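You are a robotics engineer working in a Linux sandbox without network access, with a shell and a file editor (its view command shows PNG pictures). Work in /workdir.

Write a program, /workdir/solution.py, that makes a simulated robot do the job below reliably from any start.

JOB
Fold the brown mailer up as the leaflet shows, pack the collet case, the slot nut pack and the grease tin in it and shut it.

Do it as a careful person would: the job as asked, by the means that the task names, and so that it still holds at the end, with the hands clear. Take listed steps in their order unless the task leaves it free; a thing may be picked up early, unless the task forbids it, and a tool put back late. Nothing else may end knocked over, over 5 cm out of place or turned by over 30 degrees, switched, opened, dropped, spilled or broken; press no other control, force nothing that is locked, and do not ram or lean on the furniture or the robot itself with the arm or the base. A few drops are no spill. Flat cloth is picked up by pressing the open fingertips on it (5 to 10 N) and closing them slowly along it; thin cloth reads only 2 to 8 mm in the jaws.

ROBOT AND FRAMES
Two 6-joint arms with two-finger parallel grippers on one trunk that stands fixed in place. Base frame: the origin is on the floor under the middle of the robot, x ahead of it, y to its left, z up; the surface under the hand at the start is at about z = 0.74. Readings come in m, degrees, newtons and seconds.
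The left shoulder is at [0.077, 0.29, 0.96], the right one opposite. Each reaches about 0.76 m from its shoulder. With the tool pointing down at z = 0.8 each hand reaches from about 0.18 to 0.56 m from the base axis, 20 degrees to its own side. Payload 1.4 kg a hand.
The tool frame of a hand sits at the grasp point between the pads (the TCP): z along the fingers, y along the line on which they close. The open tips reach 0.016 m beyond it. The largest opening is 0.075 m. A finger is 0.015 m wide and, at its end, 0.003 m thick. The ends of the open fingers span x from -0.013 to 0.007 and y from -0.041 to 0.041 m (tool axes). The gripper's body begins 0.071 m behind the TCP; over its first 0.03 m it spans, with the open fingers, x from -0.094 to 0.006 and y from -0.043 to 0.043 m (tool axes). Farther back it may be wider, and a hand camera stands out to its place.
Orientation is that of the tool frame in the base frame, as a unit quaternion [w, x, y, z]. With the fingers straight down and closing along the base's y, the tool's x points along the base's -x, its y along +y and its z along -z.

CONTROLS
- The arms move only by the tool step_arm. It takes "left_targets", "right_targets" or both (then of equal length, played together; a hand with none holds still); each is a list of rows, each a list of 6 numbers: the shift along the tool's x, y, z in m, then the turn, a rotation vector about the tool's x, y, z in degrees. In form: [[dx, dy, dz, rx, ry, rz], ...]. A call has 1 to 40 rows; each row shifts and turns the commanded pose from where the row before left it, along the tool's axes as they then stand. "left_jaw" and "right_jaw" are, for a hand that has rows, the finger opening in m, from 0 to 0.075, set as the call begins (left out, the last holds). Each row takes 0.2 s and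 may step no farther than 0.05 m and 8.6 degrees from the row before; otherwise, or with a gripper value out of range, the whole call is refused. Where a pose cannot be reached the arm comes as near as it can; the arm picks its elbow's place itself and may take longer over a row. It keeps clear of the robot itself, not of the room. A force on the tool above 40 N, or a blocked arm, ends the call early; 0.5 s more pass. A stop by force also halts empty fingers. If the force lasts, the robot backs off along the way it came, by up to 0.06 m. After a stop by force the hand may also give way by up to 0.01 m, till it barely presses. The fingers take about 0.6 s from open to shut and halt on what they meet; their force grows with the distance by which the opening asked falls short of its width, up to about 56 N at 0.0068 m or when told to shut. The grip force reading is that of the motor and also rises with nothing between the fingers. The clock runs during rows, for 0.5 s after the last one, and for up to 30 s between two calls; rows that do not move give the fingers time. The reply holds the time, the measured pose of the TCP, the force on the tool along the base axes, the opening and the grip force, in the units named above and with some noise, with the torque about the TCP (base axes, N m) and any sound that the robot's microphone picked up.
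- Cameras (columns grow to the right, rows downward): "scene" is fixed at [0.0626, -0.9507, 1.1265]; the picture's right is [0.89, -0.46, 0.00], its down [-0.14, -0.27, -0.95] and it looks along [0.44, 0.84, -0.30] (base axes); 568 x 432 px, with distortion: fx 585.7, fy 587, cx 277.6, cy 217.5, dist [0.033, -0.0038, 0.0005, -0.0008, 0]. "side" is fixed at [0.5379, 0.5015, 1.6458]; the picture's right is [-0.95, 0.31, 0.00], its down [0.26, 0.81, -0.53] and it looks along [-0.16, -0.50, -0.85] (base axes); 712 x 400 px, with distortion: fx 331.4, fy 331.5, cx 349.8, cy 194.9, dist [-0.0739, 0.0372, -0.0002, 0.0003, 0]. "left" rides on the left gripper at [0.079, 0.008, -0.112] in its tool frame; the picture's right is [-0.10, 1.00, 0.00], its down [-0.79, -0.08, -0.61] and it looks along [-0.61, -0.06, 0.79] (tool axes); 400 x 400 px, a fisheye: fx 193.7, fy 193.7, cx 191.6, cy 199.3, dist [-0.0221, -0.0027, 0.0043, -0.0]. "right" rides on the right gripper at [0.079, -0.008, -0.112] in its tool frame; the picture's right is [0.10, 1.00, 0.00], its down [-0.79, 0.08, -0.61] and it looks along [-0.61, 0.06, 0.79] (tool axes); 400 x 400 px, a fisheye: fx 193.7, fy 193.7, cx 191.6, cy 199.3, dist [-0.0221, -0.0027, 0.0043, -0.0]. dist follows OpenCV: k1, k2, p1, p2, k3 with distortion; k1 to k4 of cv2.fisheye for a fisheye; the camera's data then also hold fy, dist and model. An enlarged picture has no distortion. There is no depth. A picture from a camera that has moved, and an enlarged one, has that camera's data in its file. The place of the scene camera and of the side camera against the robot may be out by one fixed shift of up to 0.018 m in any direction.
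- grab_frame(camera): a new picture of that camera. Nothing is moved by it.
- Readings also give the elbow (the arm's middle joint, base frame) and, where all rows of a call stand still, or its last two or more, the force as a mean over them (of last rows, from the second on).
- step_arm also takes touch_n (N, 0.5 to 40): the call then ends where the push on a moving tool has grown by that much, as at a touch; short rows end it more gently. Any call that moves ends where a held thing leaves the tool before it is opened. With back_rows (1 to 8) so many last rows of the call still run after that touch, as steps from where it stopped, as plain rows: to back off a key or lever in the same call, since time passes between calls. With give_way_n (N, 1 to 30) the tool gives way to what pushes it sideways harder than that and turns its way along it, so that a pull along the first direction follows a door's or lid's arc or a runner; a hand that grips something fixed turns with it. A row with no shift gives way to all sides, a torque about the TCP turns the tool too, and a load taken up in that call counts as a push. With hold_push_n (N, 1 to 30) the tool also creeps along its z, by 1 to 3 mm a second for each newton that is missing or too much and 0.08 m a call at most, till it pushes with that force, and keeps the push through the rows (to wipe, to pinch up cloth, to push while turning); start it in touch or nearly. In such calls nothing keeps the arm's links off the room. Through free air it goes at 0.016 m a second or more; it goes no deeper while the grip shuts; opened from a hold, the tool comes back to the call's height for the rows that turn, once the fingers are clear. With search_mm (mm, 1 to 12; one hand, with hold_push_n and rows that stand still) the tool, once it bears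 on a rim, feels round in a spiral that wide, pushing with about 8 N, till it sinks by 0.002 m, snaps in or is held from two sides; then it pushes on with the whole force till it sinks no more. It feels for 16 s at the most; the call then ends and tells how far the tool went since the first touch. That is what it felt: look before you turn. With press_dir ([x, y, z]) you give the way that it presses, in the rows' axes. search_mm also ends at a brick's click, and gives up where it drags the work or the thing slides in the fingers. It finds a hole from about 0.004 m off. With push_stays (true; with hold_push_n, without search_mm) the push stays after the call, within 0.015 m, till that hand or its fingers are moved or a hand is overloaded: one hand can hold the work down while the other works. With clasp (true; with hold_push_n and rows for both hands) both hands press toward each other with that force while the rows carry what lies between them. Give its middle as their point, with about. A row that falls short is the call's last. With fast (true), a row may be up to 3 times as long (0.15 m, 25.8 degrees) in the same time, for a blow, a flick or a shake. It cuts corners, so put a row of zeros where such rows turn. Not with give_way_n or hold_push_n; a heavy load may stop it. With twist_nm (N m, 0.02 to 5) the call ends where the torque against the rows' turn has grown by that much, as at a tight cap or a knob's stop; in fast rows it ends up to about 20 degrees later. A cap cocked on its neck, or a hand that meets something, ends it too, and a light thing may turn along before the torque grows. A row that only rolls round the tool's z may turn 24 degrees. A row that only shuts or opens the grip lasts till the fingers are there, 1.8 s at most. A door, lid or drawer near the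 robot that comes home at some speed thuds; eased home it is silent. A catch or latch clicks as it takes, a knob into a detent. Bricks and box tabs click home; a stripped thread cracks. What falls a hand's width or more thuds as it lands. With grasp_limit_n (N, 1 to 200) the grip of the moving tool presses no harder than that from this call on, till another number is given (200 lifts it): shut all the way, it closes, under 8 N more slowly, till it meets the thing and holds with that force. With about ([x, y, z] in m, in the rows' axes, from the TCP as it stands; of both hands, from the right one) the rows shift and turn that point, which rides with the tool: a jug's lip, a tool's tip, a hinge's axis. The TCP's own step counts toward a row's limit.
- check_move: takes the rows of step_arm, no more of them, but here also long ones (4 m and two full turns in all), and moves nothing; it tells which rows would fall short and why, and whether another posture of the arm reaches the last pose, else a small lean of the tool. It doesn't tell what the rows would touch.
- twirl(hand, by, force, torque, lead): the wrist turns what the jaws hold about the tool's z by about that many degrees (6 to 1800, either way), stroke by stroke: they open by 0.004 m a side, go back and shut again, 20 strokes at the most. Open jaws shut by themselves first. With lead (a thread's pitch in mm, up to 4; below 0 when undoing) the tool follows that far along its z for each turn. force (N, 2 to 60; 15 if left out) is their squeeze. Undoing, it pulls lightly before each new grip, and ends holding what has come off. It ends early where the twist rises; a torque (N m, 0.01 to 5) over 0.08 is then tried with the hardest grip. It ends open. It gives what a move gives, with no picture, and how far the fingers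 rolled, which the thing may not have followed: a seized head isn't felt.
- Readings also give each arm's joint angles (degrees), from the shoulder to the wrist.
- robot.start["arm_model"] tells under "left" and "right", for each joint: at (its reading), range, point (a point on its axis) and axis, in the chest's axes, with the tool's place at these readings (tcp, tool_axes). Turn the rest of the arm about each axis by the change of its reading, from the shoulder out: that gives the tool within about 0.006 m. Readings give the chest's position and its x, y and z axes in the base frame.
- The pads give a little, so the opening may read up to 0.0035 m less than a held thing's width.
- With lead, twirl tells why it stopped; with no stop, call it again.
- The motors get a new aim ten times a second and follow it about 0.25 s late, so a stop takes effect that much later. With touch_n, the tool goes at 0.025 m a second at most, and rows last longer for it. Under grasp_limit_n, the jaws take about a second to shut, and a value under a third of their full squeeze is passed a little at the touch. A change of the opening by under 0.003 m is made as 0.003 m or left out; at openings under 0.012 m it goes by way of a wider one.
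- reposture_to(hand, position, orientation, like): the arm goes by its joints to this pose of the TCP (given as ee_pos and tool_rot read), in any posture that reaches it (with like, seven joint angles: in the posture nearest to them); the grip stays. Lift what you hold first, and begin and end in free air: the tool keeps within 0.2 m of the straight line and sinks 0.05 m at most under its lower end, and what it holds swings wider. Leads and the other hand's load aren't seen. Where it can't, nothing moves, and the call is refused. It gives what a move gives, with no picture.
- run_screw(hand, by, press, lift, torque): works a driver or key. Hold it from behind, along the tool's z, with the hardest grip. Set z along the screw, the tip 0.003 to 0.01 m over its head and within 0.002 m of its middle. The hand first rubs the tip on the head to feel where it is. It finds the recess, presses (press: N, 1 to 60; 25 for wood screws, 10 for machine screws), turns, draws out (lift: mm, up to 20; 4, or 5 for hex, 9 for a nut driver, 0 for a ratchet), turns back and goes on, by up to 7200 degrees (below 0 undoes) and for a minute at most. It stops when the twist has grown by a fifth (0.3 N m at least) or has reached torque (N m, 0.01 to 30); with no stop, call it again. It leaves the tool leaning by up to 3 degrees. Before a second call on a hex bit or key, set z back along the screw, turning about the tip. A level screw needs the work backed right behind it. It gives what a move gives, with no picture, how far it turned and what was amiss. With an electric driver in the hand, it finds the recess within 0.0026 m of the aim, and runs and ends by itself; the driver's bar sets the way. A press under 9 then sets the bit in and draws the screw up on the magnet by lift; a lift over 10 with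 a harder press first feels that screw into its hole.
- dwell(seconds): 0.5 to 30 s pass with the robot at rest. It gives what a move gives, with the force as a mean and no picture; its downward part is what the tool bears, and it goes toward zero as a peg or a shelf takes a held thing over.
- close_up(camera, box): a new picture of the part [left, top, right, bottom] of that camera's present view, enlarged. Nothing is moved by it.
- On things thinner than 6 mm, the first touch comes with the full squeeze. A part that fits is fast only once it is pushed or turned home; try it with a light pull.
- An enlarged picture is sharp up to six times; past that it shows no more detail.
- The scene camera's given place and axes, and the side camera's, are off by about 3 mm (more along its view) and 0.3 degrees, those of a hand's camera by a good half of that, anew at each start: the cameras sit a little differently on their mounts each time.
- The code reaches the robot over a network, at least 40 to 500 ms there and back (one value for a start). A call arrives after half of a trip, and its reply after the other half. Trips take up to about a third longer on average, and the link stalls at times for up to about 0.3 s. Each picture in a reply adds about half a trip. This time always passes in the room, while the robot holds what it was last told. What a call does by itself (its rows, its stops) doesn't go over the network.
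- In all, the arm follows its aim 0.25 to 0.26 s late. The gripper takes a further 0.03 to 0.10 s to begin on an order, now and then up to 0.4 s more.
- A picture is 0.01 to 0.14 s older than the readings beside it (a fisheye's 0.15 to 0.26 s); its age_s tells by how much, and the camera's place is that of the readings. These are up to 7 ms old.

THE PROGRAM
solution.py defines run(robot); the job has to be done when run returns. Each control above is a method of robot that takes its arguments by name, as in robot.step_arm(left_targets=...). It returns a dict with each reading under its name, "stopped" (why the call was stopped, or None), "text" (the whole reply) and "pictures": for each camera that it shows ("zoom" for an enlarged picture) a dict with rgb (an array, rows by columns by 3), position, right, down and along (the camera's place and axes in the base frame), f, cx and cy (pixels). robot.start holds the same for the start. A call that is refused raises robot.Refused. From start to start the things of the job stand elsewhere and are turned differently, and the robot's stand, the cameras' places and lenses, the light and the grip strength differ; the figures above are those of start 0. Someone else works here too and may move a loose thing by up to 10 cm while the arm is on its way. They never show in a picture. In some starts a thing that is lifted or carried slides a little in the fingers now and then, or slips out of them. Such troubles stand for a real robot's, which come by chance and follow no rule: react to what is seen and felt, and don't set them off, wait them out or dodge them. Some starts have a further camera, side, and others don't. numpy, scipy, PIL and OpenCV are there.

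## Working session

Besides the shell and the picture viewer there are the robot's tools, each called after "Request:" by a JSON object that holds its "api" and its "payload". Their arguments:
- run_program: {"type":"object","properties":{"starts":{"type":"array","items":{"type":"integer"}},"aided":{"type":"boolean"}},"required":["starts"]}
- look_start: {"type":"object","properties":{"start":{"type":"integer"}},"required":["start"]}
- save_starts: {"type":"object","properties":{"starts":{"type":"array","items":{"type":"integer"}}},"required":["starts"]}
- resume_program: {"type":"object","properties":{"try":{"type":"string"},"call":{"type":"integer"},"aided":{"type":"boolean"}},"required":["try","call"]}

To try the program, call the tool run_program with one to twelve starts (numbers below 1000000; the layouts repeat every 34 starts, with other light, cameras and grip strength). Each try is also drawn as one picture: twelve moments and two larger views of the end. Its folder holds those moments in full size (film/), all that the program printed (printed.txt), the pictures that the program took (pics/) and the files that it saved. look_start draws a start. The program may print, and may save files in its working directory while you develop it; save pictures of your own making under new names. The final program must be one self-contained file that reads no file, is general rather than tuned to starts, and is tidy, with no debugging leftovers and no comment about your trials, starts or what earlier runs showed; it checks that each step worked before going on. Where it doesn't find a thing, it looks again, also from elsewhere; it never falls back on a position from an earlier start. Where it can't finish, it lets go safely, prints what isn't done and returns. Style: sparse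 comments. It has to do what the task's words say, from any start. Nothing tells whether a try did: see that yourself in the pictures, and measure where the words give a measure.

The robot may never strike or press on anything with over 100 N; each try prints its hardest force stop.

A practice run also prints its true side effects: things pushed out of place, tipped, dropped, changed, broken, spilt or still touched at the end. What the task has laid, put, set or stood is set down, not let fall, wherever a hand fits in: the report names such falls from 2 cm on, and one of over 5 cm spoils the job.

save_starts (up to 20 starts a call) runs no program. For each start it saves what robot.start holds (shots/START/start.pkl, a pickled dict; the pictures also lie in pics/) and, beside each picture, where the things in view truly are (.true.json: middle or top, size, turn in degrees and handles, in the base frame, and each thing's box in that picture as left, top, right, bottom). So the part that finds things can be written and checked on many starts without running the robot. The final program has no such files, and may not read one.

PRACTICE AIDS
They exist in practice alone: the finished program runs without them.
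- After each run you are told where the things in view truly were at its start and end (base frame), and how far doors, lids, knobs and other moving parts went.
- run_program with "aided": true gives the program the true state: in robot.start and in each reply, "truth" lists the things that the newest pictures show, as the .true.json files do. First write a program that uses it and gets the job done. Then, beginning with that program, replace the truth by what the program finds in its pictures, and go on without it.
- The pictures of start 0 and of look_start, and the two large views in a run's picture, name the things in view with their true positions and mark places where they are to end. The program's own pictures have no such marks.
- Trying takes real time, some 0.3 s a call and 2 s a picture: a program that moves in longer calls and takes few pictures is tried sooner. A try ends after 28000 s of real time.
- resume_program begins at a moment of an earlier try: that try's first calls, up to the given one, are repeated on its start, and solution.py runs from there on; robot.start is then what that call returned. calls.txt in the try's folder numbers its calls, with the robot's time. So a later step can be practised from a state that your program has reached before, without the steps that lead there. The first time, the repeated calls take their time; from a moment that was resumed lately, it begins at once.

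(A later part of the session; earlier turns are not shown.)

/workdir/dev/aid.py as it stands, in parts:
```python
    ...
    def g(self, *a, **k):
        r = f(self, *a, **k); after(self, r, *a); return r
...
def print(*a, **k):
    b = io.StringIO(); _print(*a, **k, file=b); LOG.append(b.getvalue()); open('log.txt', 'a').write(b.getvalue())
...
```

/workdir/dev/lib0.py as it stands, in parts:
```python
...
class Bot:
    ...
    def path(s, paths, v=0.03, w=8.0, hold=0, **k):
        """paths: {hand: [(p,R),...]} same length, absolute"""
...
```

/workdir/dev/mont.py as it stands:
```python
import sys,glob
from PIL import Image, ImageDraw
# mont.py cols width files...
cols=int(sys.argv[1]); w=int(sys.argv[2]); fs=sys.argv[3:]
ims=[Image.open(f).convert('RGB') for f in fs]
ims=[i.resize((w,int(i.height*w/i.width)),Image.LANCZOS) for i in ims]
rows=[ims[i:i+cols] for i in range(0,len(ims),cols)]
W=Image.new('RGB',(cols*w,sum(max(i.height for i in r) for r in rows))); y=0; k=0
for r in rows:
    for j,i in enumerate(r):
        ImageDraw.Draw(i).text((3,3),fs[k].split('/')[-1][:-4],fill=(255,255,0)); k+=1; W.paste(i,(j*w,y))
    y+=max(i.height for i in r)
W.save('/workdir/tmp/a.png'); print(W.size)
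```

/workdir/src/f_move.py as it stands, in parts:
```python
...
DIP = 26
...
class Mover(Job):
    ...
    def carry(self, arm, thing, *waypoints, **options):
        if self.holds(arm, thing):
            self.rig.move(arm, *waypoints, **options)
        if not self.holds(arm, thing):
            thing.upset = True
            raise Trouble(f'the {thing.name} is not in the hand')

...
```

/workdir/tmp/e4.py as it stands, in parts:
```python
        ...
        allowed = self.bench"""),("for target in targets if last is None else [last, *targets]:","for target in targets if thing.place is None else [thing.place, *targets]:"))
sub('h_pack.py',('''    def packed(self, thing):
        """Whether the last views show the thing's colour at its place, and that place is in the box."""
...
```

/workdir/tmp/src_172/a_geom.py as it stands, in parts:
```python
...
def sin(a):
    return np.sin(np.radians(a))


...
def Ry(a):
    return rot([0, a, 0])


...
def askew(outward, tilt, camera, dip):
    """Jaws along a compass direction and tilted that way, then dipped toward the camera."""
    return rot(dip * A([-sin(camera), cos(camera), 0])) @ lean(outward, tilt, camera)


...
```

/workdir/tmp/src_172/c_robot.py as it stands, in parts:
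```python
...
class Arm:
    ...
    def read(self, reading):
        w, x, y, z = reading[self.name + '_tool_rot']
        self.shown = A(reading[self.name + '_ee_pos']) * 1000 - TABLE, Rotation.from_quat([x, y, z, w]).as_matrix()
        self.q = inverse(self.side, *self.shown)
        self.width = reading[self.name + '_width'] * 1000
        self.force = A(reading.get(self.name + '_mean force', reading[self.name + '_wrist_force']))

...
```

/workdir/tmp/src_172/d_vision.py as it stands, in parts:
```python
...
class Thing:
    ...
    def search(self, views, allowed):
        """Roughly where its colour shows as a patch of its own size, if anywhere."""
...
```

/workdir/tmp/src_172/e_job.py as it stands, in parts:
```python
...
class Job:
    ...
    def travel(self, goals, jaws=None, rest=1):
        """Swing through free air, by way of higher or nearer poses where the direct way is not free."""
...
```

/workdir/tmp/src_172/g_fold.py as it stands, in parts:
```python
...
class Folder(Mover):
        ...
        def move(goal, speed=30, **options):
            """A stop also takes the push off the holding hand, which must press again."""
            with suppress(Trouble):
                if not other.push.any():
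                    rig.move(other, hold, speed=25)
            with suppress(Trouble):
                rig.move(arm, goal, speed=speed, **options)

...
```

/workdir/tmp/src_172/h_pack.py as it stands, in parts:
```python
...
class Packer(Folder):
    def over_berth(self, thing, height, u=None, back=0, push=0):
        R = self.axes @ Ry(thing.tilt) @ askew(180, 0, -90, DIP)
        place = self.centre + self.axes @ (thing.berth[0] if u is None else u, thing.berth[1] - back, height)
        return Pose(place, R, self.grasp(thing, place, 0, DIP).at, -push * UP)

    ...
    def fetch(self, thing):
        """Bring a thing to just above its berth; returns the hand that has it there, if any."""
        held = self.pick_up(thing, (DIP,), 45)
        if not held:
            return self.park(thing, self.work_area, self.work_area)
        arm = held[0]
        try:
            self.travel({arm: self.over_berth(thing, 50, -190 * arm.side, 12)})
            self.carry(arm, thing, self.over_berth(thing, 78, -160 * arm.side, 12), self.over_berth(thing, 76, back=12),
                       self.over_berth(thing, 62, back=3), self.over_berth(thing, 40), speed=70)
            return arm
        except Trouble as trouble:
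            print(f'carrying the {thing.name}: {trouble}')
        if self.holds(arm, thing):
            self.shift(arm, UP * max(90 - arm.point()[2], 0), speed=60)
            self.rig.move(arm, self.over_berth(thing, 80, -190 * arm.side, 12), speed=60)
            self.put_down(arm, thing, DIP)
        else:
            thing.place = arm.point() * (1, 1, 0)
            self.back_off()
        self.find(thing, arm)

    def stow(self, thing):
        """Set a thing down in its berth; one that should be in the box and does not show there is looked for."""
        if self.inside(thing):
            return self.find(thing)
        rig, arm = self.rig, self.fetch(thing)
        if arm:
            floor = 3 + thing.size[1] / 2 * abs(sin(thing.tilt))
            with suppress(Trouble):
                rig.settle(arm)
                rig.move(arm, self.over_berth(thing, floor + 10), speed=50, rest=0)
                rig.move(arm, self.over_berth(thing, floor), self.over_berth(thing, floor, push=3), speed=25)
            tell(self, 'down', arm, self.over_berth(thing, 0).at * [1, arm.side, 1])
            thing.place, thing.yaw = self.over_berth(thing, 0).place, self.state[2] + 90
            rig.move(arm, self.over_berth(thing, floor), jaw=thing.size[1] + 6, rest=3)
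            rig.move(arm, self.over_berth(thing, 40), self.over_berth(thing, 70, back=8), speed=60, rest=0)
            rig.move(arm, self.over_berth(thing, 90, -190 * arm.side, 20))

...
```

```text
truly, parts that move: brown mailer lid turns from 90 (shut) to 0 (open) degrees: -0 at the start, -0.6 to 91.2 on the way, 91.2 at the end; brown mailer back wall turns from 90 (shut) to 0 (open) degrees: -0 at the start, -0 to 91.5 on the way, 91.3 at the end; brown mailer right lid wing turns from 90 (shut) to 0 (open) degrees: 0 at the start, 0 to 90.7 on the way, 88.7 at the end; brown mailer left inner wall turns from 90 (shut) to 0 (open) degrees: 0 at the start, 0 to 100.2 on the way, 85.9 at the end; brown mailer tuck flap turns from 90 (shut) to 0 (open) degrees: -0 at the start, -0 to 137.7 on the way, 88.3 at the end; brown mailer right back ear turns from 90 (shut) to 0 (open) degrees: 0 at the start, -1 to 133.6 on the way, 89.5 at the end; brown mailer left wall top turns from 90 (shut) to 0 (open) degrees: 0 at the start, 0 to 94.7 on the way, 93.3 at the end; brown mailer left lid wing turns from 90 (shut) to 0 (open) degrees: 0 at the start, -6.6 to 90.9 on the way, 88.7 at the end
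The mailer is folded, packed and shut.

start 623: the program ran to its end; ended at 1090 s after 882 calls; force stops 1, the hardest at 40 N; side effects: none; picture: runs/173_start623/film.png
truly, at the start (base frame, m): brown mailer middle [0.483, -0.013, 0.741], turned 4.0 degrees; collet case middle [0.341, -0.343, 0.75], turned -128.0 degrees; brown mailer inside top [0.483, -0.009, 0.743], turned 4.0 degrees; slot nut pack middle [0.43, -0.34, 0.751], turned 120.0 degrees; grease tin middle [0.393, 0.303, 0.749], turned 60.0 degrees; brown mailer left back ear middle [0.365, 0.059, 0.741], turned to 0.0 degrees (shut 90.0, open 0.0); brown mailer left inner wall middle [0.305, -0.024, 0.741], turned to -0.0 degrees (shut 90.0, open 0.0); brown mailer left front ear middle [0.375, -0.099, 0.741], turned to -0.0 degrees (shut 90.0, open 0.0); brown mailer left wall top middle [0.334, -0.022, 0.741], turned to -0.0 degrees (shut 90.0, open 0.0); brown mailer left lid wing middle [0.372, 0.141, 0.741], turned to 0.0 degrees (shut 90.0, open 0.0); brown mailer left outer wall middle [0.364, -0.02, 0.741], turned to -0.0 degrees (shut 90.0, open 0.0); brown mailer front wall middle [0.488, -0.093, 0.741], turned to 0.0 degrees (shut 90.0, open 0.0); brown mailer back wall middle [0.478, 0.068, 0.741], turned to -0.0 degrees (shut 90.0, open 0.0); brown mailer lid middle [0.473, 0.147, 0.741], turned to -0.0 degrees (shut 90.0, open 0.0); brown mailer tuck flap middle [0.469, 0.222, 0.741], turned to -0.0 degrees (shut 90.0, open 0.0); brown mailer right front ear middle [0.602, -0.084, 0.741], turned to -0.0 degrees (shut 90.0, open 0.0)
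truly, at the end (base frame, m): brown mailer middle [0.399, 0.023, 0.741], turned -88.0 degrees; collet case middle [0.395, -0.028, 0.753], turned -179.0 degrees; brown mailer inside top [0.403, 0.023, 0.743], turned -88.0 degrees; slot nut pack middle [0.388, 0.078, 0.754], turned 177.0 degrees; grease tin middle [0.387, 0.026, 0.752], turned 61.0 degrees; brown mailer left wall top middle [0.396, 0.113, 0.794], turned to 93.4 degrees (shut 90.0, open 0.0); brown mailer left front ear middle [0.365, 0.112, 0.767], turned to 89.5 degrees (shut 90.0, open 0.0); brown mailer left outer wall middle [0.396, 0.117, 0.768], turned to 89.5 degrees (shut 90.0, open 0.0); brown mailer left lid wing middle [0.396, 0.106, 0.773], turned to 88.7 degrees (shut 90.0, open 0.0); brown mailer left inner wall middle [0.396, 0.11, 0.768], turned to 85.8 degrees (shut 90.0, open 0.0); brown mailer left back ear middle [0.426, 0.114, 0.766], turned to 89.5 degrees (shut 90.0, open 0.0); brown mailer right wall top middle [0.401, -0.067, 0.794], turned to 93.6 degrees (shut 90.0, open 0.0); brown mailer right front ear middle [0.37, -0.068, 0.767], turned to 89.5 degrees (shut 90.0, open 0.0); brown mailer right outer wall middle [0.401, -0.07, 0.768], turned to 89.5 degrees (shut 90.0, open 0.0); brown mailer right inner wall middle [0.401, -0.063, 0.768], turned to 85.7 degrees (shut 90.0, open 0.0); brown mailer right back ear middle [0.431, -0.066, 0.766], turned to 89.5 degrees (shut 90.0, open 0.0)
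truly, parts that move: brown mailer left back ear turns from 90 (shut) to 0 (open) degrees: 0 at the start, -4.5 to 133.5 on the way, 89.5 at the end; brown mailer left inner wall turns from 90 (shut) to 0 (open) degrees: -0 at the start, -0.1 to 107.3 on the way, 85.8 at the end; brown mailer left front ear turns from 90 (shut) to 0 (open) degrees: -0 at the start, -4.8 to 141.6 on the way, 89.5 at the end; brown mailer left wall top turns from 90 (shut) to 0 (open) degrees: -0 at the start, -0.1 to 99 on the way, 93.4 at the end; brown mailer left lid wing turns from 90 (shut) to 0 (open) degrees: 0 at the start, -6.1 to 91.4 on the way, 88.7 at the end; brown mailer left outer wall turns from 90 (shut) to 0 (open) degrees: -0 at the start, -4.9 to 90.5 on the way, 89.5 at the end; brown mailer front wall turns from 90 (shut) to 0 (open) degrees: 0 at the start, -0.1 to 139.3 on the way, 89.1 at the end; brown mailer back wall turns from 90 (shut) to 0 (open) degrees: -0 at the start, -0 to 91.5 on the way, 91.4 at the end
bringing the mailer into place: stopped in row 6 (right hand): the force on the tool passed its limit at 40 N (the readings are from after the stop); the commanded pose is now the measured one
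bringing the mailer into place: a finger slips off the edge
bringing the mailer into place: a finger slips off the edge
The mailer is folded, packed and shut.
```

```bash
cd /workdir; grep -n "Thing(" src/*.py; for s in 613 618 622; do ls runs/173_start$s/pics/*.png | xargs -n1 basename | sort -n | tail -14 | tr '\n' ' '; echo; done; ls runs/173_start613/film
```

```text
src/e_job.py:22:        self.things = [Thing('collet case', 'blue', (64, 42, 20), (49, -3), -10),
src/e_job.py:23:                       Thing('slot nut pack', 'white', (56, 38, 22), (-51, -5), 10),
src/e_job.py:24:                       Thing('grease tin', 'red', (44, 44, 19), (-2, -12), 0)]
785_right.png 794_right.png 825_left.png 826_right.png 831_right.png 841_right.png 870_left.png 871_right.png 876_left.png 883_left.png 913_left.png 914_right.png 1011_left.png 1012_right.png 
632_right.png 641_right.png 671_left.png 672_right.png 677_right.png 686_right.png 716_left.png 717_right.png 722_left.png 731_left.png 761_left.png 762_right.png 847_left.png 848_right.png 
671_right.png 680_right.png 710_left.png 711_right.png 716_right.png 725_right.png 755_left.png 756_right.png 761_left.png 770_left.png 795_left.png 796_right.png 894_left.png 895_right.png 
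00_0s.png
01_39s.png
02_78s.png
03_118s.png
04_180s.png
05_264s.png
06_415s.png
07_572s.png
08_746s.png
09_876s.png
10_1025s.png
11_1177s.png
```

```bash
cd /workdir; R=runs/173_start; python3 dev/mont.py 3 400 ${R}613/pics/913_left.png ${R}613/pics/914_right.png ${R}613/pics/1012_right.png ${R}618/pics/761_left.png ${R}618/pics/762_right.png ${R}618/pics/848_right.png ${R}622/pics/795_left.png ${R}622/pics/796_right.png ${R}622/pics/895_right.png
```

```text
(1200, 1200)
```

View /workdir/tmp/a.png

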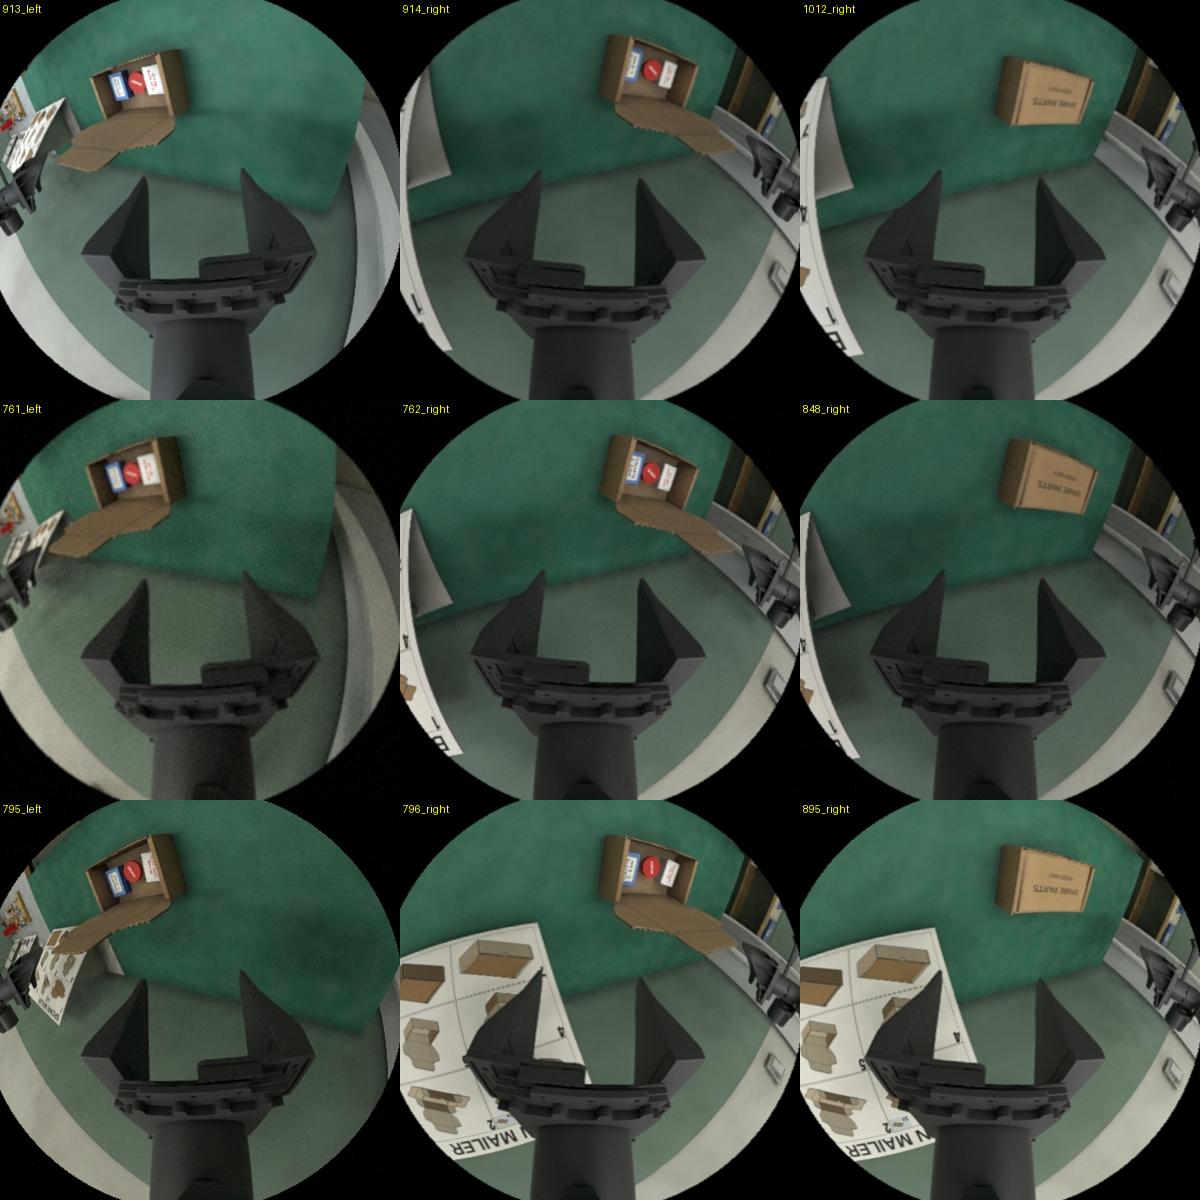

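```bash
cd /workdir; grep -n "def where" -A8 dev/aid.py | cut -c1-220; for d in runs/17[01]_* runs/166_*; do echo -n "${d: -3} "; grep -E "\] down|\] \{|\] \[" $d/log.txt | sed 's/|.*//; s/^\[[0-9]*\] //' | tr '\n' ' ' | tr -s ' ' | cut -c1-400; echo; done | head -8
```

```text
43:def where(job):
44-    c, yaw, ang, th = true_state(job.rig.reading); c, B = (job.centre, job.axes) if c is None else (c * [1, 1, 0], Rz(yaw))
45-    return {t.name[:4]: ((((A(th[t.name]['centre']) * 1000 - TABLE) - c) @ B).round().astype(int).tolist(), th[t.name]['tilt']) for t in job.things if t.name in th}
46-_call = Rig.call; NEAR = []; JOB = []
47-_row = Arm.row
48-def _watched(self, q, *a):
49-    if JOB and JOB[0].bench:
50-        c, r = hull(self.side, q + self.fix[:6], self.jaw); g = JOB[0].bench.room(c) - r; NEAR.append((g.min(), self.name, g.argmin()))
51-    return _row(self, q, *a)
428 stations [385. 35. -90.] [386. 35.5 -90. ] [392. 33.6 -90. ] drag [[-140, 76], [140, 76]] [3, 3] [ 366.7 -141. -48. ] -> [385. 35. -90.] down at [-51 -4 4] F [ 0 2 -4] w41.4 {'coll': ([52, -3, 13], 0), 'slot': ([371, -95, 11], 0), 'grea': ([-276, -125, 9], 0)} down at [48 -8 2] F [ 0 1 -6] w37.5 {'coll': ([52, -3, 13], 0), 'slot': ([-46, -7, 14], 0), 'grea': ([-276, -125, 9], 0)} down at [ -5 -12 

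429 stations [385. 35. -90.] [386. 30.5 -90. ] [392. 33.6 -90. ] drag [[-204, 0], [204, 0]] [3, 3] [ 489.5 50.6 -104.6] -> [385. 35. -90.] down at [-51 -4 8] F [ 1 0 -4] w41.4 {'coll': ([50, -1, 13], 0), 'slot': ([344, 61, 11], 0), 'grea': ([-296, 160, 9], 0)} down at [47 -8 7] F [ 0 2 -7] w37.5 {'coll': ([50, -1, 13], 0), 'slot': ([-46, -7, 14], 0), 'grea': ([-296, 160, 9], 0)} down at [ -2 -13 2] F 

431 stations [384. 35. -90.] [384.5 30.5 -90. ] [392. 33.6 -90. ] drag [[128, -96], [-104, 197]] [14, 26] [556.3 50.6 112.7] -> [453.8 79.7 178.3] drag [[-50, -107], [-40, 257]] [3, 26] [ 399.4 69.8 -179.9] -> [ 381.6 60.1 -131.5] drag [[-140, 76], [140, 76]] [14, 3] [ 376.5 61.3 -134.2] -> [384. 35. -90.] down at [-53 -7 3] F [ 1 0 -5] w41.7 {'coll': ([51, 1, 13], 0), 'slot': ([310, 60, 11], 0), 'gre

432 stations [385. 35. -90.] [385. 30.5 -90. ] [392. 33.6 -90. ] drag [[-128, 96], [128, -96]] [3, 14] [469.5 64.2 -31.7] -> [398.6 39.4 -78.3] drag [[-204, 0], [204, 0]] [3, 3] [398.2 38.7 -76.6] -> [385. 35. -90.] down at [-52 -5 5] F [ 0 1 -3] w41.2 {'coll': ([51, -4, 13], 0), 'slot': ([356, 21, 11], 0), 'grea': ([-365, -21, 9], 0)} down at [47 -8 4] F [ 0 2 -7] w37.2 {'coll': ([51, -4, 13], 0), 's
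```

```bash
cd /workdir; cat > dev/pk.py <<'E'
import sys,glob,re
for run in sys.argv[1:]:
  for d in sorted(glob.glob(f'/workdir/runs/{run}_*')):
    L=open(d+'/log.txt').read().splitlines(); out=[]; last=None
    for l in L:
        m=re.search(r'\] down at \[(.*?)\] F \[(.*?)\]',l)
        if m:
            n=int(l[1:l.index(']')]); out.append(','.join(m[1].split())+' F'+m[2].split()[2])
        if "] {" in l: last=l[l.index('{'):l.index('}')+1]
    f=eval(last) if last else {}
    print(d[-3:],' | '.join(out[-3:]),'=>',*(f"{k[0]}{v[0][0]},{v[0][1]},{v[0][2]}"+(f't{v[1]}' if v[1] else '') for k,v in f.items()))
E
python3 dev/pk.py 156 158 160 166 170 171
```

```text
272 -51,-5,3 F-5 | 47,-6,5 F-5 | 10,-13,15 F-12 => c50,-2,13 s-48,2,14 g7,-10,12
275 -50,-3,5 F-4 | 49,-6,3 F-5 | 3,-12,16 F-8 => c52,1,13 s-51,-1,14 g5,-10,12
281 -49,-4,5 F-4 | 49,-5,5 F-6 | -3,-14,2 F-6 => c52,-6,13 s-54,-3,14 g-3,-10,12
282 -53,-5,5 F-5 | 45,-7,3 F-6 | -3,-9,16 F-13 => c50,-3,13 s-44,-2,14 g-1,-5,12
283 -51,-4,6 F-5 | 48,-5,6 F-4 | -4,-13,2 F-6 => c52,-3,13 s-54,-3,14 g-4,-12,12
284 -52,-5,4 F-5 | 50,-7,5 F-4 | -4,-13,2 F-4 => c50,-1,13 s-55,-3,14 g-4,-9,12
286 -53,-5,3 F-5 | 47,-6,4 F-7 | -2,-13,3 F-7 => c52,0,13 s-53,0,14 g-4,-9,12
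287 -50,-4,5 F-6 | 48,-9,5 F-4 | -2,-15,1 F-3 => c54,0,13 s-53,-4,14 g0,-13,12
288 -53,-5,5 F-4 | 47,-9,5 F-3 | -3,-13,15 F-13 => c52,-4,13 s-46,-9,14 g-3,-8,12
289 -51,-5,3 F-4 | 48,-7,2 F-5 | -3,-14,2 F-6 => c53,-1,13 s-54,-3,14 g-3,-9,12
290 -53,-6,3 F-4 | 48,-9,2 F-5 | -4,-15,2 F-7 => c53,-4,13 s-54,-7,14 g-3,-13,12
310 -51,-4,4 F-5 | 47,-7,2 F-5 | -6,-14,14 F-16 => c50,-6,13 s-46,-5,14 g-4,-18,12
358 -49,-5,5 F-6 | 47,-7,2 F-3 | -3,-13,2 F-8 => c54,-2,13 s-56,-2,14 g-3,-8,12
359 -48,-6,4 F-7 | 49,-6,6 F-7 | -2,-12,2 F-5 => c51,-5,13 s-53,-4,14 g-1,-8,12
360 -50,-4,7 F-6 | 48,-7,3 F-6 | -3,-13,16 F-15 => c50,-2,13 s-44,-6,14 g1,-8,12
361 -50,-3,4 F-6 | 46,-5,4 F-6 | -2,-11,2 F-6 => c53,2,13 s-52,1,14 g-2,-9,12
363 -53,-4,4 F-5 | 47,-7,6 F-6 | -5,-14,2 F-5 => c52,-2,13 s-56,-6,14 g-5,-10,12
364 -47,-7,4 F-3 | 50,-8,4 F-3 | -3,-13,2 F-6 => c54,-2,13 s-57,-6,14 g-4,-4,12
366 -51,-4,4 F-5 | 49,-7,5 F-4 | -4,-12,0 F-5 => c51,-2,13 s-62,-4,14 g-5,-8,12
367 -50,-4,6 F-6 | 46,-7,5 F-4 | -5,-15,16 F-14 => c49,0,13 s-46,-5,14 g1,-14,12
369 -51,-5,8 F-8 | 48,-6,6 F-6 | -2,-13,1 F-4 => c55,1,13 s-55,0,14 g-3,-9,12
370 -50,-4,4 F-5 | 49,-6,6 F-6 | -7,-18,-3 F-3 => c49,-3,13 s-56,-3,14 g-6,-10,12
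372 -48,-4,4 F-6 | 48,-8,3 F-5 | -1,-13,3 F-7 => c51,-1,13 s-55,-6,14 g-2,-11,12
373 -48,-3,3 F-6 | 45,-11,-2 F-6 | 2,-8,15 F-11 => c45,-5,13 s-59,-9,14 g1,-6,12
375 -50,-4,4 F-3 | 48,-8,3 F-4 | -4,-13,15 F-15 => c50,-3,13 s-42,-6,14 g0,-10,12
376 -51,-4,6 F-5 | 48,-7,4 F-7 | -4,-15,0 F-5 => c52,0,13 s-57,-4,14 g-4,-11,12
378 -52,-5,1 F-4 | 45,-6,2 F-3 | -3,-13,15 F-13 => c51,-4,13 s-45,1,14 g0,-14,12
379 -51,-5,6 F-6 | 46,-8,5 F-7 | 4,-13,14 F-12 => c54,-1,13 s-48,-3,14 g7,-15,12
380 -50,-3,6 F-4 | 50,-6,5 F-6 | -4,-13,0 F-3 => c52,-1,13 s-60,-6,14 g-4,-9,12
381 -49,-4,1 F-4 | 50,-5,2 F-5 | -4,-16,0 F-5 => c50,-4,13 s-57,2,14 g-5,-12,12
382 -53,-5,0 F-2 | 46,-8,1 F-7 | -5,-11,18 F-15 => c52,-6,13 s-46,-7,14 g3,-8,12
387 -53,-4,2 F-4 | 46,-7,2 F-6 | -2,-11,16 F-16 => c52,1,13 s-49,-7,14 g0,-7,12
396 -54,-5,4 F-3 | 46,-8,2 F-5 | -2,-12,3 F-8 => c51,-4,13 s-53,0,14 g-3,-9,12
399 -50,-8,4 F-7 | 47,-10,3 F-5 | -2,-10,16 F-13 => c51,-7,13 s-45,-5,14 g-1,-4,12
402 -52,-5,5 F-4 | 47,-8,3 F-6 | -5,-13,16 F-13 => c52,-2,13 s-45,-2,14 g-1,-15,12
405 -51,-4,5 F-4 | 48,-6,2 F-6 | -3,-16,1 F-6 => c51,-3,13 s-58,-6,14 g-4,-12,12
408 -47,-2,7 F-7 | 51,-6,5 F-5 | -3,-11,3 F-7 => c51,-3,13 s-57,-1,14 g-5,-9,12
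411 -49,-4,6 F-5 | 49,-5,6 F-6 | -3,-14,4 F-8 => c53,0,13 s-55,-2,14 g-2,-11,12
417 -52,-4,5 F-4 | 50,-5,5 F-5 | -4,-14,1 F-6 => c50,-1,13 s-54,-3,14 g-5,-9,12
418 -53,-4,3 F-4 | 46,-7,1 F-5 | -2,-12,16 F-13 => c51,0,13 s-46,-4,14 g-1,-9,12
419 -50,-4,4 F-5 | 50,-5,5 F-5 | -4,-13,2 F-6 => c51,0,13 s-56,-4,14 g-4,-10,12
420 -51,-4,7 F-4 | 47,-9,5 F-8 | -3,-13,2 F-5 => c51,-2,13 s-58,-5,14 g-6,-10,12
422  =>
423 -51,-6,8 F-8 | 48,-8,5 F-5 | -2,-12,2 F-4 => c52,-2,13 s-54,-4,14 g-2,-13,12
424 -50,-4,5 F-4 | 49,-7,3 F-5 | -1,-13,1 F-4 => c53,-3,13 s-53,-2,14 g-1,-9,12
425 -50,-4,4 F-5 | 46,-8,2 F-4 | -5,-11,18 F-12 => c49,-7,13 s-46,-6,14 g0,-12,12
426 -50,-4,8 F-5 | 47,-9,4 F-4 | -1,-11,2 F-7 => c54,-1,13 s-53,-3,14 g-1,-6,12
427 -50,-6,6 F-6 | 50,-7,7 F-7 | -4,-15,1 F-4 => c51,-3,13 s-57,-6,14 g-4,-12,12
428 -51,-4,4 F-4 | 48,-8,2 F-6 | -5,-12,15 F-12 => c52,-3,13 s-46,-7,14 g-2,-10,12
429 -51,-4,8 F-4 | 47,-8,7 F-7 | -2,-13,2 F-6 => c53,0,13 s-55,-4,14 g-2,-11,12
431 -53,-7,3 F-5 | 46,-7,3 F-6 | -3,-10,16 F-12 => c51,1,13 s-44,-4,14 g-2,-2,12
432 -52,-5,5 F-3 | 47,-8,4 F-7 | -4,-13,1 F-5 => c51,-4,13 s-54,-6,14 g-4,-10,12
434 -48,-2,6 F-7 | 50,-6,3 F-3 | -4,-14,1 F-4 => c50,-1,13 s-54,1,14 g-4,-11,12
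435 -51,-2,6 F-6 | 49,-8,4 F-4 | -3,-11,2 F-5 => c50,-1,13 s-56,-3,14 g-4,-9,12
437 -52,-5,7 F-4 | 48,-6,6 F-6 | -3,-14,0 F-3 => c50,-2,13 s-55,-2,14 g-3,-9,12
438 -52,-6,4 F-5 | 44,-7,1 F-5 | -3,-12,17 F-15 => c50,-1,13 s-43,-2,14 g0,-10,12
440 -51,-6,3 F-4 | 46,-9,1 F-3 | 0,-11,4 F-6 => c55,-3,13 s-52,-2,14 g0,-7,12
441 -51,-5,3 F-4 | 50,-9,1 F-4 | -2,-11,4 F-7 => c53,-3,13 s-55,-7,14 g-3,-8,12
443 -53,-6,2 F-3 | 48,-6,3 F-4 | -3,-12,3 F-5 => c53,-6,13 s-54,-9,14 g-2,-7,12
444 -49,-3,7 F-6 | 48,-8,5 F-7 | -2,-13,1 F-5 => c52,-2,13 s-54,-4,14 g-3,-11,12
446 -52,-5,5 F-6 | 48,-8,4 F-6 | -3,-15,-2 F-3 => c51,-6,13 s-55,-6,14 g-4,-14,12
447 -52,-3,5 F-5 | 48,-7,4 F-4 | -3,-12,15 F-12 => c51,-2,13 s-46,-4,14 g-3,-8,12
448 -51,-6,9 F-6 | 48,-10,7 F-6 | -3,-12,1 F-3 => c51,-5,13 s-55,-8,14 g-2,-6,12
449 -50,-4,5 F-4 | 49,-7,3 F-6 | -3,-14,0 F-5 => c53,-4,13 s-55,0,14 g-2,-11,12
450 -50,-6,3 F-3 | 46,-7,3 F-3 | -3,-10,18 F-16 => c48,-6,13 s-44,-8,14 g-2,-7,12
455 -51,-6,4 F-5 | 47,-10,3 F-4 | 8,-10,14 F-8 => c52,-8,13 s-52,-10,14 g9,-8,12
464 -48,-5,6 F-5 | 49,-7,6 F-4 | -2,-12,4 F-8 => c54,-1,13 s-57,-4,14 g-3,-10,12
467 -53,-6,5 F-4 | 46,-8,3 F-5 | -5,-13,4 F-7 => c53,-8,13 s-54,-4,14 g-5,-9,12
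470 -53,-5,4 F-5 | 46,-7,4 F-4 | -4,-12,16 F-12 => c52,-3,13 s-44,-3,14 g-1,-10,12
473 -52,-5,2 F-4 | 47,-8,2 F-4 | -3,-14,17 F-12 => c50,-5,13 s-46,-2,14 g-3,-8,12
477 -51,-5,5 F-4 | 50,-6,5 F-4 | -2,-12,3 F-6 => c51,-2,13 s-54,-2,14 g-3,-6,12
478 -48,-6,5 F-4 | 50,-8,3 F-6 | -3,-14,-1 F-6 => c52,-5,13 s-55,-2,14 g-4,-9,12
```

```bash
cd /workdir; cat > tmp/pk2.py <<'E'
import sys,glob,re
for run in sys.argv[1:]:
  for d in sorted(glob.glob(f'/workdir/runs/{run}_*')):
    L=open(d+'/log.txt').read().splitlines()
    idx=[i for i,l in enumerate(L) if '] down at' in l]
    if len(idx)<3: continue
    i=idx[-2]
    pre=[l for l in L[:i] if '] slot n [' in l][-1]
    hi=[l for l in L[:i] if '] high' in l]
    nxt=[l for l in L[i:] if '] {' in l]
    f=eval(nxt[0][nxt[0].index('{'):nxt[0].index('}')+1]); g=eval(nxt[-1][nxt[-1].index('{'):nxt[-1].index('}')+1])
    print(d[-3:], ' '.join(pre.split()[3:]), '|', ' '.join(L[i].split('|')[0].split()[3:]), '|', f.get('slot'), g.get('slot',[[0]])[0][0])
E
python3 tmp/pk2.py 170 171; grep -n "def tell" -A10 dev/aid.py | cut -c1-200; grep -n "def askew" -A8 src/*.py;  grep -n "def local" -A5 src/*.py
```

```text
428 [ 309.5 -340.5] err [-10.5 -0.5] 0 | [48 -8 2] F [ 0 1 -6] w37.5 | ([-46, -7, 14], 0) -46
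429 [ 445. -315.5] err [2. 7.5] 2 | [47 -8 7] F [ 0 2 -7] w37.5 | ([-46, -7, 14], 0) -55
431 [ 440.5 -276.5] err [-1.5 6.5] 0 | [46 -7 3] F [ 0 1 -6] w37.5 | ([-44, -4, 14], 0) -44
432 [ 417.5 -329.5] err [0.5 4.5] 1 | [47 -8 4] F [ 0 2 -7] w37.2 | ([-47, -6, 14], 0) -54
434 [ 299. -312.] err [-4. 2.] 1 | [50 -6 3] F [ 2 1 -3] w37.2 | ([-50, -2, 14], 0) -54
435 [ 316. -308.] err [-6. 2.] 2 | [49 -8 4] F [ 1 0 -4] w37.5 | ([-47, -3, 14], 0) -56
437 [ 317. -309.] err [5. 8.] 2 | [48 -6 6] F [ 1 2 -6] w37.4 | ([-47, -3, 14], 0) -55
438 [ 614. -186.] err [-4. -3.] 0 | [44 -7 1] F [ 1 0 -5] w37.6 | ([-43, -1, 14], 0) -43
440 [ 313.5 -348.5] err [-6.5 -4.5] 0 | [46 -9 1] F [ 0 0 -3] w37.3 | ([-45, -4, 14], 0) -52
441 [ 338. -329.5] err [10. 7.5] 1 | [50 -9 1] F [ 0 1 -4] w37.8 | ([-50, -7, 14], 0) -55
443 [ 251.5 -344. ] err [-4.5 4. ] 0 | [48 -6 3] F [ 0 0 -4] w37.6 | ([-46, -9, 14], 0) -54
444 [ 296.5 -322. ] err [-15.5 -3. ] -1 | [48 -8 5] F [ 0 2 -7] w37.4 | ([-47, -6, 14], 0) -54
446 [ 258. -266.5] err [-9. 2.5] 2 | [48 -8 4] F [ 0 2 -6] w37.4 | ([-48, -8, 14], 0) -55
447 [ 258.5 -267.5] err [-1.5 1.5] 2 | [48 -7 4] F [-1 1 -4] w37.4 | ([-46, -4, 14], 0) -46
448 [ 325.5 -418.5] err [ 6.5 10.5] 3 | [ 48 -10 7] F [ 0 0 -6] w37.4 | ([-48, -10, 14], 0) -55
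449 [ 256. -266.] err [-1. 7.] 1 | [49 -7 3] F [ 0 1 -6] w37.5 | ([-49, -2, 14], 0) -55
450 [ 364. -260.5] err [ 2. -2.5] -1 | [46 -7 3] F [ 0 0 -3] w37.4 | ([-44, -8, 14], 0) -44
455 [ 353.5 -326.5] err [12.5 11.5] 1 | [ 47 -10 3] F [ 2 1 -4] w37.4 | ([-46, -12, 14], 0) -52
464 [ 282. -271.] err [-2. 5.] 1 | [49 -7 6] F [ 0 -1 -4] w37.2 | ([-47, -4, 14], 0) -57
467 [ 258. -266.] err [0. 4.] 0 | [46 -8 3] F [ 0 1 -5] w37.2 | ([-45, -5, 14], 0) -54
470 [ 257.5 -289.5] err [-5.5 -1.5] 1 | [46 -7 4] F [ 0 1 -4] w37.4 | ([-43, -3, 14], 0) -44
473 [ 313.8 -288. ] err [-5.2 3. ] 1 | [47 -8 2] F [ 0 0 -4] w37.4 | ([-46, -4, 14], 0) -46
477 [ 249.5 -343. ] err [-6.5 5. ] 0 | [50 -6 5] F [ 1 1 -4] w37.5 | ([-48, -5, 14], 0) -54
478 [ 296.5 -322.5] err [-15.5 -3.5] 0 | [50 -8 3] F [-1 -1 -6] w37.5 | ([-49, -3, 14], 0) -55
32:def tell(job, tag='', arm=None, at=TIP, last={}):
33-    c, yaw, ang, th = true_state(job.rig.reading); s = ''
34-    if arm is not None: s = f' at {job.local(arm, A(at, float)).round().astype(int)} F {(-arm.force @ job.axes * [arm.side, 1, 1]).round().astype(int)} w{arm.width:.1f}'
35-    print(f'[{job.rig.n}] {tag}{s} |', '' if c is None else f'{c[0]:.0f},{c[1]:.0f} y{yaw:.1f} t{th["brown mailer"]["tilt"]}',
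36-          ' '.join(f"{k.replace('front ear', 'fe').replace('back ear', 'be')}={v:.0f}" for k, v in ang.items() if abs(v - last.get(k, 0)) > 1.2)); last.update({k: v for k, v in ang.items() if abs(v
37-def see(job):
38-    c, yaw, ang, th = true_state(job.rig.reading)
39-    if c is not None: job.centre, job.axes = A([c[0], c[1], 0]), Rz(yaw)
40-    job.angles.update(ang)
41-    for t in job.things:
42-        if t.name in th: t.place, t.yaw = (A(th[t.name]['centre']) * 1000 - TABLE) * [1, 1, 0], th[t.name]['yaw']
src/a_geom.py:148:def askew(outward, tilt, camera, dip):
src/a_geom.py-149-    """Jaws along a compass direction and tilted that way, then dipped toward the camera."""
src/a_geom.py-150-    return rot(dip * A([-sin(camera), cos(camera), 0])) @ lean(outward, tilt, camera)
src/a_geom.py-151-
src/a_geom.py-152-
src/a_geom.py-153-def fingertip(R, way, jaw):
src/a_geom.py-154-    """Lower corner of the pad of that finger which lies toward `way`."""
src/a_geom.py-155-    return A([6, np.sign(R[:, 1] @ way) * jaw / 2, 16])
src/e_job.py:41:    def local(self, arm, at=TIP):
src/e_job.py-42-        return (arm.point(at * A([1, arm.side, 1])) - self.centre) @ self.axes * [arm.side, 1, 1]
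src/e_job.py-43-
src/e_job.py-44-    def on_panel(self, arm, name, angles, place, R, at=TIP, push=NO_FORCE, upright=False):
src/e_job.py-45-        """A pose given in the flat frame of a panel; an upright hand does not turn with the panel."""
src/e_job.py-46-        turn, shift = panel_frames(angles)[name]
```

```bash
cd /workdir; python3 - <<'E'
import sys; sys.path.insert(0,'dev'); from ed import *
sub('h_pack.py',
("""    def over_berth(self, thing, height, u=None, back=0, push=0):
        R = self.axes @ Ry(thing.tilt) @ askew(180, 0, -90, DIP)
        place = self.centre + self.axes @ (thing.berth[0] if u is None else u, thing.berth[1] - back, height)
""","""    def over_berth(self, arm, thing, height, back=0, aside=0, push=0):
        \"\"\"A thing over its berth, or aside toward the arm; the aim allows for the arm sinking toward its own side.\"\"\"
        R = self.axes @ Ry(thing.tilt) @ askew(180, 0, -90, DIP)
        u = -aside * arm.side if aside else thing.berth[0] + 3.5 * arm.side
        place = self.centre + self.axes @ (u, thing.berth[1] - back, height)
"""),
("""        arm = held[0]
        try:
            self.travel({arm: self.over_berth(thing, 50, -190 * arm.side, 12)})
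            self.carry(arm, thing, self.over_berth(thing, 78, -160 * arm.side, 12), self.over_berth(thing, 76, back=12),
                       self.over_berth(thing, 62, back=3), self.over_berth(thing, 40), speed=70)
""","""        arm = held[0]
        over = partial(self.over_berth, arm, thing)
        try:
            self.travel({arm: over(50, 12, 190)})
            self.carry(arm, thing, over(78, 12, 160), over(76, 12), over(62, 3), over(40), speed=70)
"""),
("self.rig.move(arm, self.over_berth(thing, 80, -190 * arm.side, 12), speed=60)","self.rig.move(arm, over(80, 12, 190), speed=60)"),
("""            floor = 3 + thing.size[1] / 2 * abs(sin(thing.tilt))
""","""            over, floor = partial(self.over_berth, arm, thing), 3 + thing.size[1] / 2 * abs(sin(thing.tilt))
"""),
("self.over_berth(thing, 70, back=8)","over(70, 8)"),
("self.over_berth(thing, 90, -190 * arm.side, 20)","over(90, 20, 190)"),
("self.over_berth(thing, ","over("))
sub('e_job.py',("(49, -3)","(52, -3)"),("(-51, -5)","(-54, -5)"),("(-2, -12)","(-3, -12)"))
E
grep -n "^import\|^from" src/*.py; grep -n "over_berth\|berth" src/*.py | grep -v "^src/h_pack"; sed -n 20,70p src/h_pack.py; grep -n "def hold" -B1 -A75 src/g_fold.py | head -130
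```

```text
src/a_geom.py:5:import re
src/a_geom.py:6:from contextlib import suppress
src/a_geom.py:7:from itertools import product
src/a_geom.py:9:import cv2
src/a_geom.py:10:import numpy as np
src/a_geom.py:11:from scipy.ndimage import map_coordinates
src/a_geom.py:12:from scipy.optimize import least_squares
src/a_geom.py:13:from scipy.spatial.transform import Rotation
src/d_vision.py:286:    """One of the things to pack: its looks, where it lies, and its berth in the mailer."""
src/d_vision.py:288:    def __init__(self, name, colour, size, berth, tilt):
src/d_vision.py:289:        self.name, self.colour, self.berth, self.tilt = name, colour, berth, tilt
src/f_move.py:79:        at = TIP + R.T @ Rz(heading) @ A([(-15 - thing.berth[1]) * max(dip / DIP, -.5), 0, BITE - thing.size[2]])
        return shown > 40 and self.inside(thing)

    def fetch(self, thing):
        """Bring a thing to just above its berth; returns the hand that has it there, if any."""
        held = self.pick_up(thing, (DIP,), 45)
        if not held:
            return self.park(thing, self.work_area, self.work_area)
        arm = held[0]
        over = partial(self.over_berth, arm, thing)
        try:
            self.travel({arm: over(50, 12, 190)})
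            self.carry(arm, thing, over(78, 12, 160), over(76, 12), over(62, 3), over(40), speed=70)
            return arm
        except Trouble as trouble:
            print(f'carrying the {thing.name}: {trouble}')
        if self.holds(arm, thing):
            self.shift(arm, UP * max(90 - arm.point()[2], 0), speed=60)
            self.rig.move(arm, over(80, 12, 190), speed=60)
            self.put_down(arm, thing, DIP)
        else:
            thing.place = arm.point() * (1, 1, 0)
            self.back_off()
        self.find(thing, arm)

    def stow(self, thing):
        """Set a thing down in its berth; one that should be in the box and does not show there is looked for."""
        if self.inside(thing):
            return self.find(thing)
        rig, arm = self.rig, self.fetch(thing)
        if arm:
            over, floor = partial(self.over_berth, arm, thing), 3 + thing.size[1] / 2 * abs(sin(thing.tilt))
            with suppress(Trouble):
                rig.settle(arm)
                rig.move(arm, over(floor + 10), speed=50, rest=0)
                rig.move(arm, over(floor), over(floor, push=3), speed=25)
            tell(self, 'down', arm, over(0).at * [1, arm.side, 1])
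            thing.place, thing.yaw = over(0).place, self.state[2] + 90
            rig.move(arm, over(floor), jaw=thing.size[1] + 6, rest=3)
            rig.move(arm, over(40), over(70, 8), speed=60, rest=0)
            rig.move(arm, over(90, 20, 190))

    def pack(self):
        for thing in self.things:
            self.attempt(f'packing the {thing.name}', lambda: self.stow(thing), None, lambda: self.packed(thing), 7, needed=False)
            if not self.inside(thing):
                raise Trouble(f'the {thing.name} is not in the mailer')
            tell(self, str(where(self)))
39-
40:    def hold(self, arm, u, v, R, force=14, over=45):
41-        """Press the card to the table with shut fingertips."""
42-        def pose(height, push=0):
43-            return self.at(arm, (u, v, height), R, CORNER, -push * UP)
44-
45-        self.travel({arm: pose(over)}, {arm: 0})
46-        self.rig.move(arm, pose(14), rest=0)
47-        self.rig.move(arm, pose(3), pose(3, 3), pose(3, force), speed=25)
48-        tell(self, f'hold {u} {v} {force}', arm, CORNER)
49-
50:    def hold_base(self, arm):
51-        self.hold(arm, -24, 3, lean(188, 44, 183), 11, 85)
52-
53-    def leave_base(self, arm):
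54-        self.shift(arm, (0, 0, 40), (-60, 0, 50), (-90, 0, 10), rest=0)
55-
56-    def prise(self, arm, edge, length, turn, dip, angle, moment=110, press=6, jaw=75, give=12):
57-        """Lift a flat flap by friction, one pad pushing on its free edge while the other finger just clears the card."""
58-        edge = A([*edge, 0.])
59-        crease = edge + ALONG * length
60-
61-        def lying(gap, height=0, inward=0, down=0):
62-            return self.at(arm, edge - ALONG * gap + UP * height, R, at, ALONG * inward - UP * down)
63-
64-        def arc(a, radius=length, press=0., torque=0.):
65-            out, up = UP * sin(a) - ALONG * cos(a), UP * cos(a) + ALONG * sin(a)
66-            return self.at(arm, crease + out * radius, R, at, torque * up - press * out)
67-
68-        def lift(angles):
69-            self.rig.move(arm, *(arc(a, length, press, moment / length * min(1, a / give)) for a in angles), speed=40)
70-            along, _, up = self.local(arm, at) - crease
71-            tell(self, f'prised {np.degrees(np.arctan2(up, -along)):.0f} r{np.hypot(along, up):.0f}/{length}', arm, at)
72-            return np.degrees(np.arctan2(up, -along)), np.hypot(along, up)
73-
74-        for clearance in (9.5, 6, 14):
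75-            R = Rz(turn) @ askew(180, np.degrees(clearance / jaw), -90, dip)
76-            at = fingertip(R, -ALONG, jaw)
77-            self.travel({arm: lying(12, 35)}, {arm: jaw})
78-            self.rig.move(arm, lying(12, 10), rest=0)
79-            self.rig.move(arm, lying(12), lying(11, 0, 0, 3.5), lying(0, 0, 2, 3.5), lying(0, 0, press + 1, 3), speed=25)
80-            now, radius = lift((8, 16, 24))
81-            if radius > length - 13:
82-                break
83-            self.rig.move(arm, arc(35, radius), lying(12, 35), speed=50)
84-        else:
85-            raise Trouble('the finger slips off the edge')
86-        now, radius = lift(np.arange(32, angle + 1, 8))
87-        if now < angle - 3:
88-            now, radius = lift([min(2 * angle - now, angle + 16)])
89-        self.rig.move(arm, arc(now - 3), arc(now - 10, length + 16), arc(now - 10, length + 36), speed=40)
90-        tell(self, 'let go')
91-        if now > angle + 9:
92-            raise Trouble('the finger slips off the edge')
93-
94-    def fork(self, panel, angles, spot, skew, push=0, down=0):
95-        """The left jaws on both faces of a flap, the fingers turned by `skew` in its plane."""
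96-        pose = self.on_panel(self.left, panel, angles, (*spot, 0), aim((cos(skew), sin(skew), 0), A([0, -1, 0])), TIP, UP * push)
97-        pose.push -= UP * down
98-        return pose
99-
100-    def wing_fork(self, back, lid, wing, *how):
101-        return self.fork('wingL', {'back': back, 'lid': lid, 'wingL': wing}, (-102, 160), *how)
102-
103-    def ear_fork(self, front, ear, skew, *how):
104-        """The fingers turn about the middle of their pads, 9 mm behind the tips."""
105-        return self.fork('front earL', {'front': front, 'front earL': ear}, (9 * cos(skew) - 117, 9 * sin(skew) - 80), skew, *how)
106-
107-    def pinch(self, fork, wall):
108-        """Slip one finger under a raised flap and shut the other on it."""
109-        def pose(out, height):
110-            return Pose(fork.place + self.axes @ (-out, 0, height), fork.R)
111-
112-        rig, arm = self.rig, self.left
113-        jaw, height = np.interp(wall, (0, 25), (32, 40)), np.interp(wall, (0, 25), (6.5, 3))
114-        self.travel({arm: pose(40, 30)}, {arm: jaw})
115-        rig.move(arm, pose(40, height + .5), speed=40)
116-        rig.settle(arm)
117-        rig.move(arm, pose(0, height), speed=40)
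118-        rig.grip(arm, 0)
119-        tell(self, 'shut', arm)
120-        self.still_pinched(arm)
121-
122-    def still_pinched(self, arm):
123-        if not 1 < arm.width < 5:
124-            raise Trouble('the card is not between the fingers')
125-
--
255-
256:    def hold_wall(self, arm):
257-        """Bear on the top of a locked side; returns the holding pose."""
258-        poses = [self.shim(arm, 0, 0, push, 0) for push in (0, 3, 15)]
259-        self.travel({arm: self.shim(arm, 15, 35, 0, 0)}, {arm: 0})
260-        self.rig.move(arm, self.shim(arm, 0, 8, 0, 0), speed=60, rest=0)
261-        self.rig.move(arm, *poses, speed=25)
262-        tell(self, 'wall held', arm, TIP - UP * 9)
263-        return poses[-1]
264-
265-    def seat_tabs(self, arm):
266-        """With the other hand already on its wall, press both sides down till their tabs are right through the slots."""
267-        self.hold_wall(arm)
268-        self.both(self.shim, *((0, 0, 21, v) for v in (3, -3, 3, 0)), speed=25)
269-        tell(self, 'seated', arm, TIP - UP * 9)
270-        self.shift(arm, (0, -9, 75), speed=80)
271-
272-    def straddle(self, arm):
273-        """Bear on the card with open fingers, one on either side of a pair of ears; returns the holding pose."""
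274-        def pose(height, push=0):
275-            return self.at(arm, (-95, 3, height), Rz(-12) @ Ry(-3) @ askew(180, 0, -90, 31), TIP, -push * UP)
276-
277-        self.travel({arm: pose(75)}, {arm: 44})
278-        self.rig.move(arm, pose(16), speed=60, rest=0)
279-        self.rig.move(arm, pose(6), pose(6, 3), pose(6, 11), speed=25)
280-        tell(self, 'straddle', arm)
281-        return pose(6, 11)
282-
283-    def lock_side(self, arm, clicks, hold):
284-        """Wring a rolled side: each swing of the gripping hand drags the inner wall farther down, till both tabs click.
285-
286-        A wall that has lain flat on the ears through eight swings counts as home too; the next look tells whether it stays.
287-        """
288-        rig, other, flat_swings = self.rig, self.other(arm), 0
289-
290-        def pose(tilt, down=0):
291-            return self.at(arm, (-89, -2, 28), Ry(tilt) @ self.astride(), A([0, 0, 7.]), -down * UP)
292-
293-        def move(goal, speed=30, **options):
294-            """A stop also takes the push off the holding hand, which must press again."""
295-            with suppress(Trouble):
296-                if not other.push.any():
```

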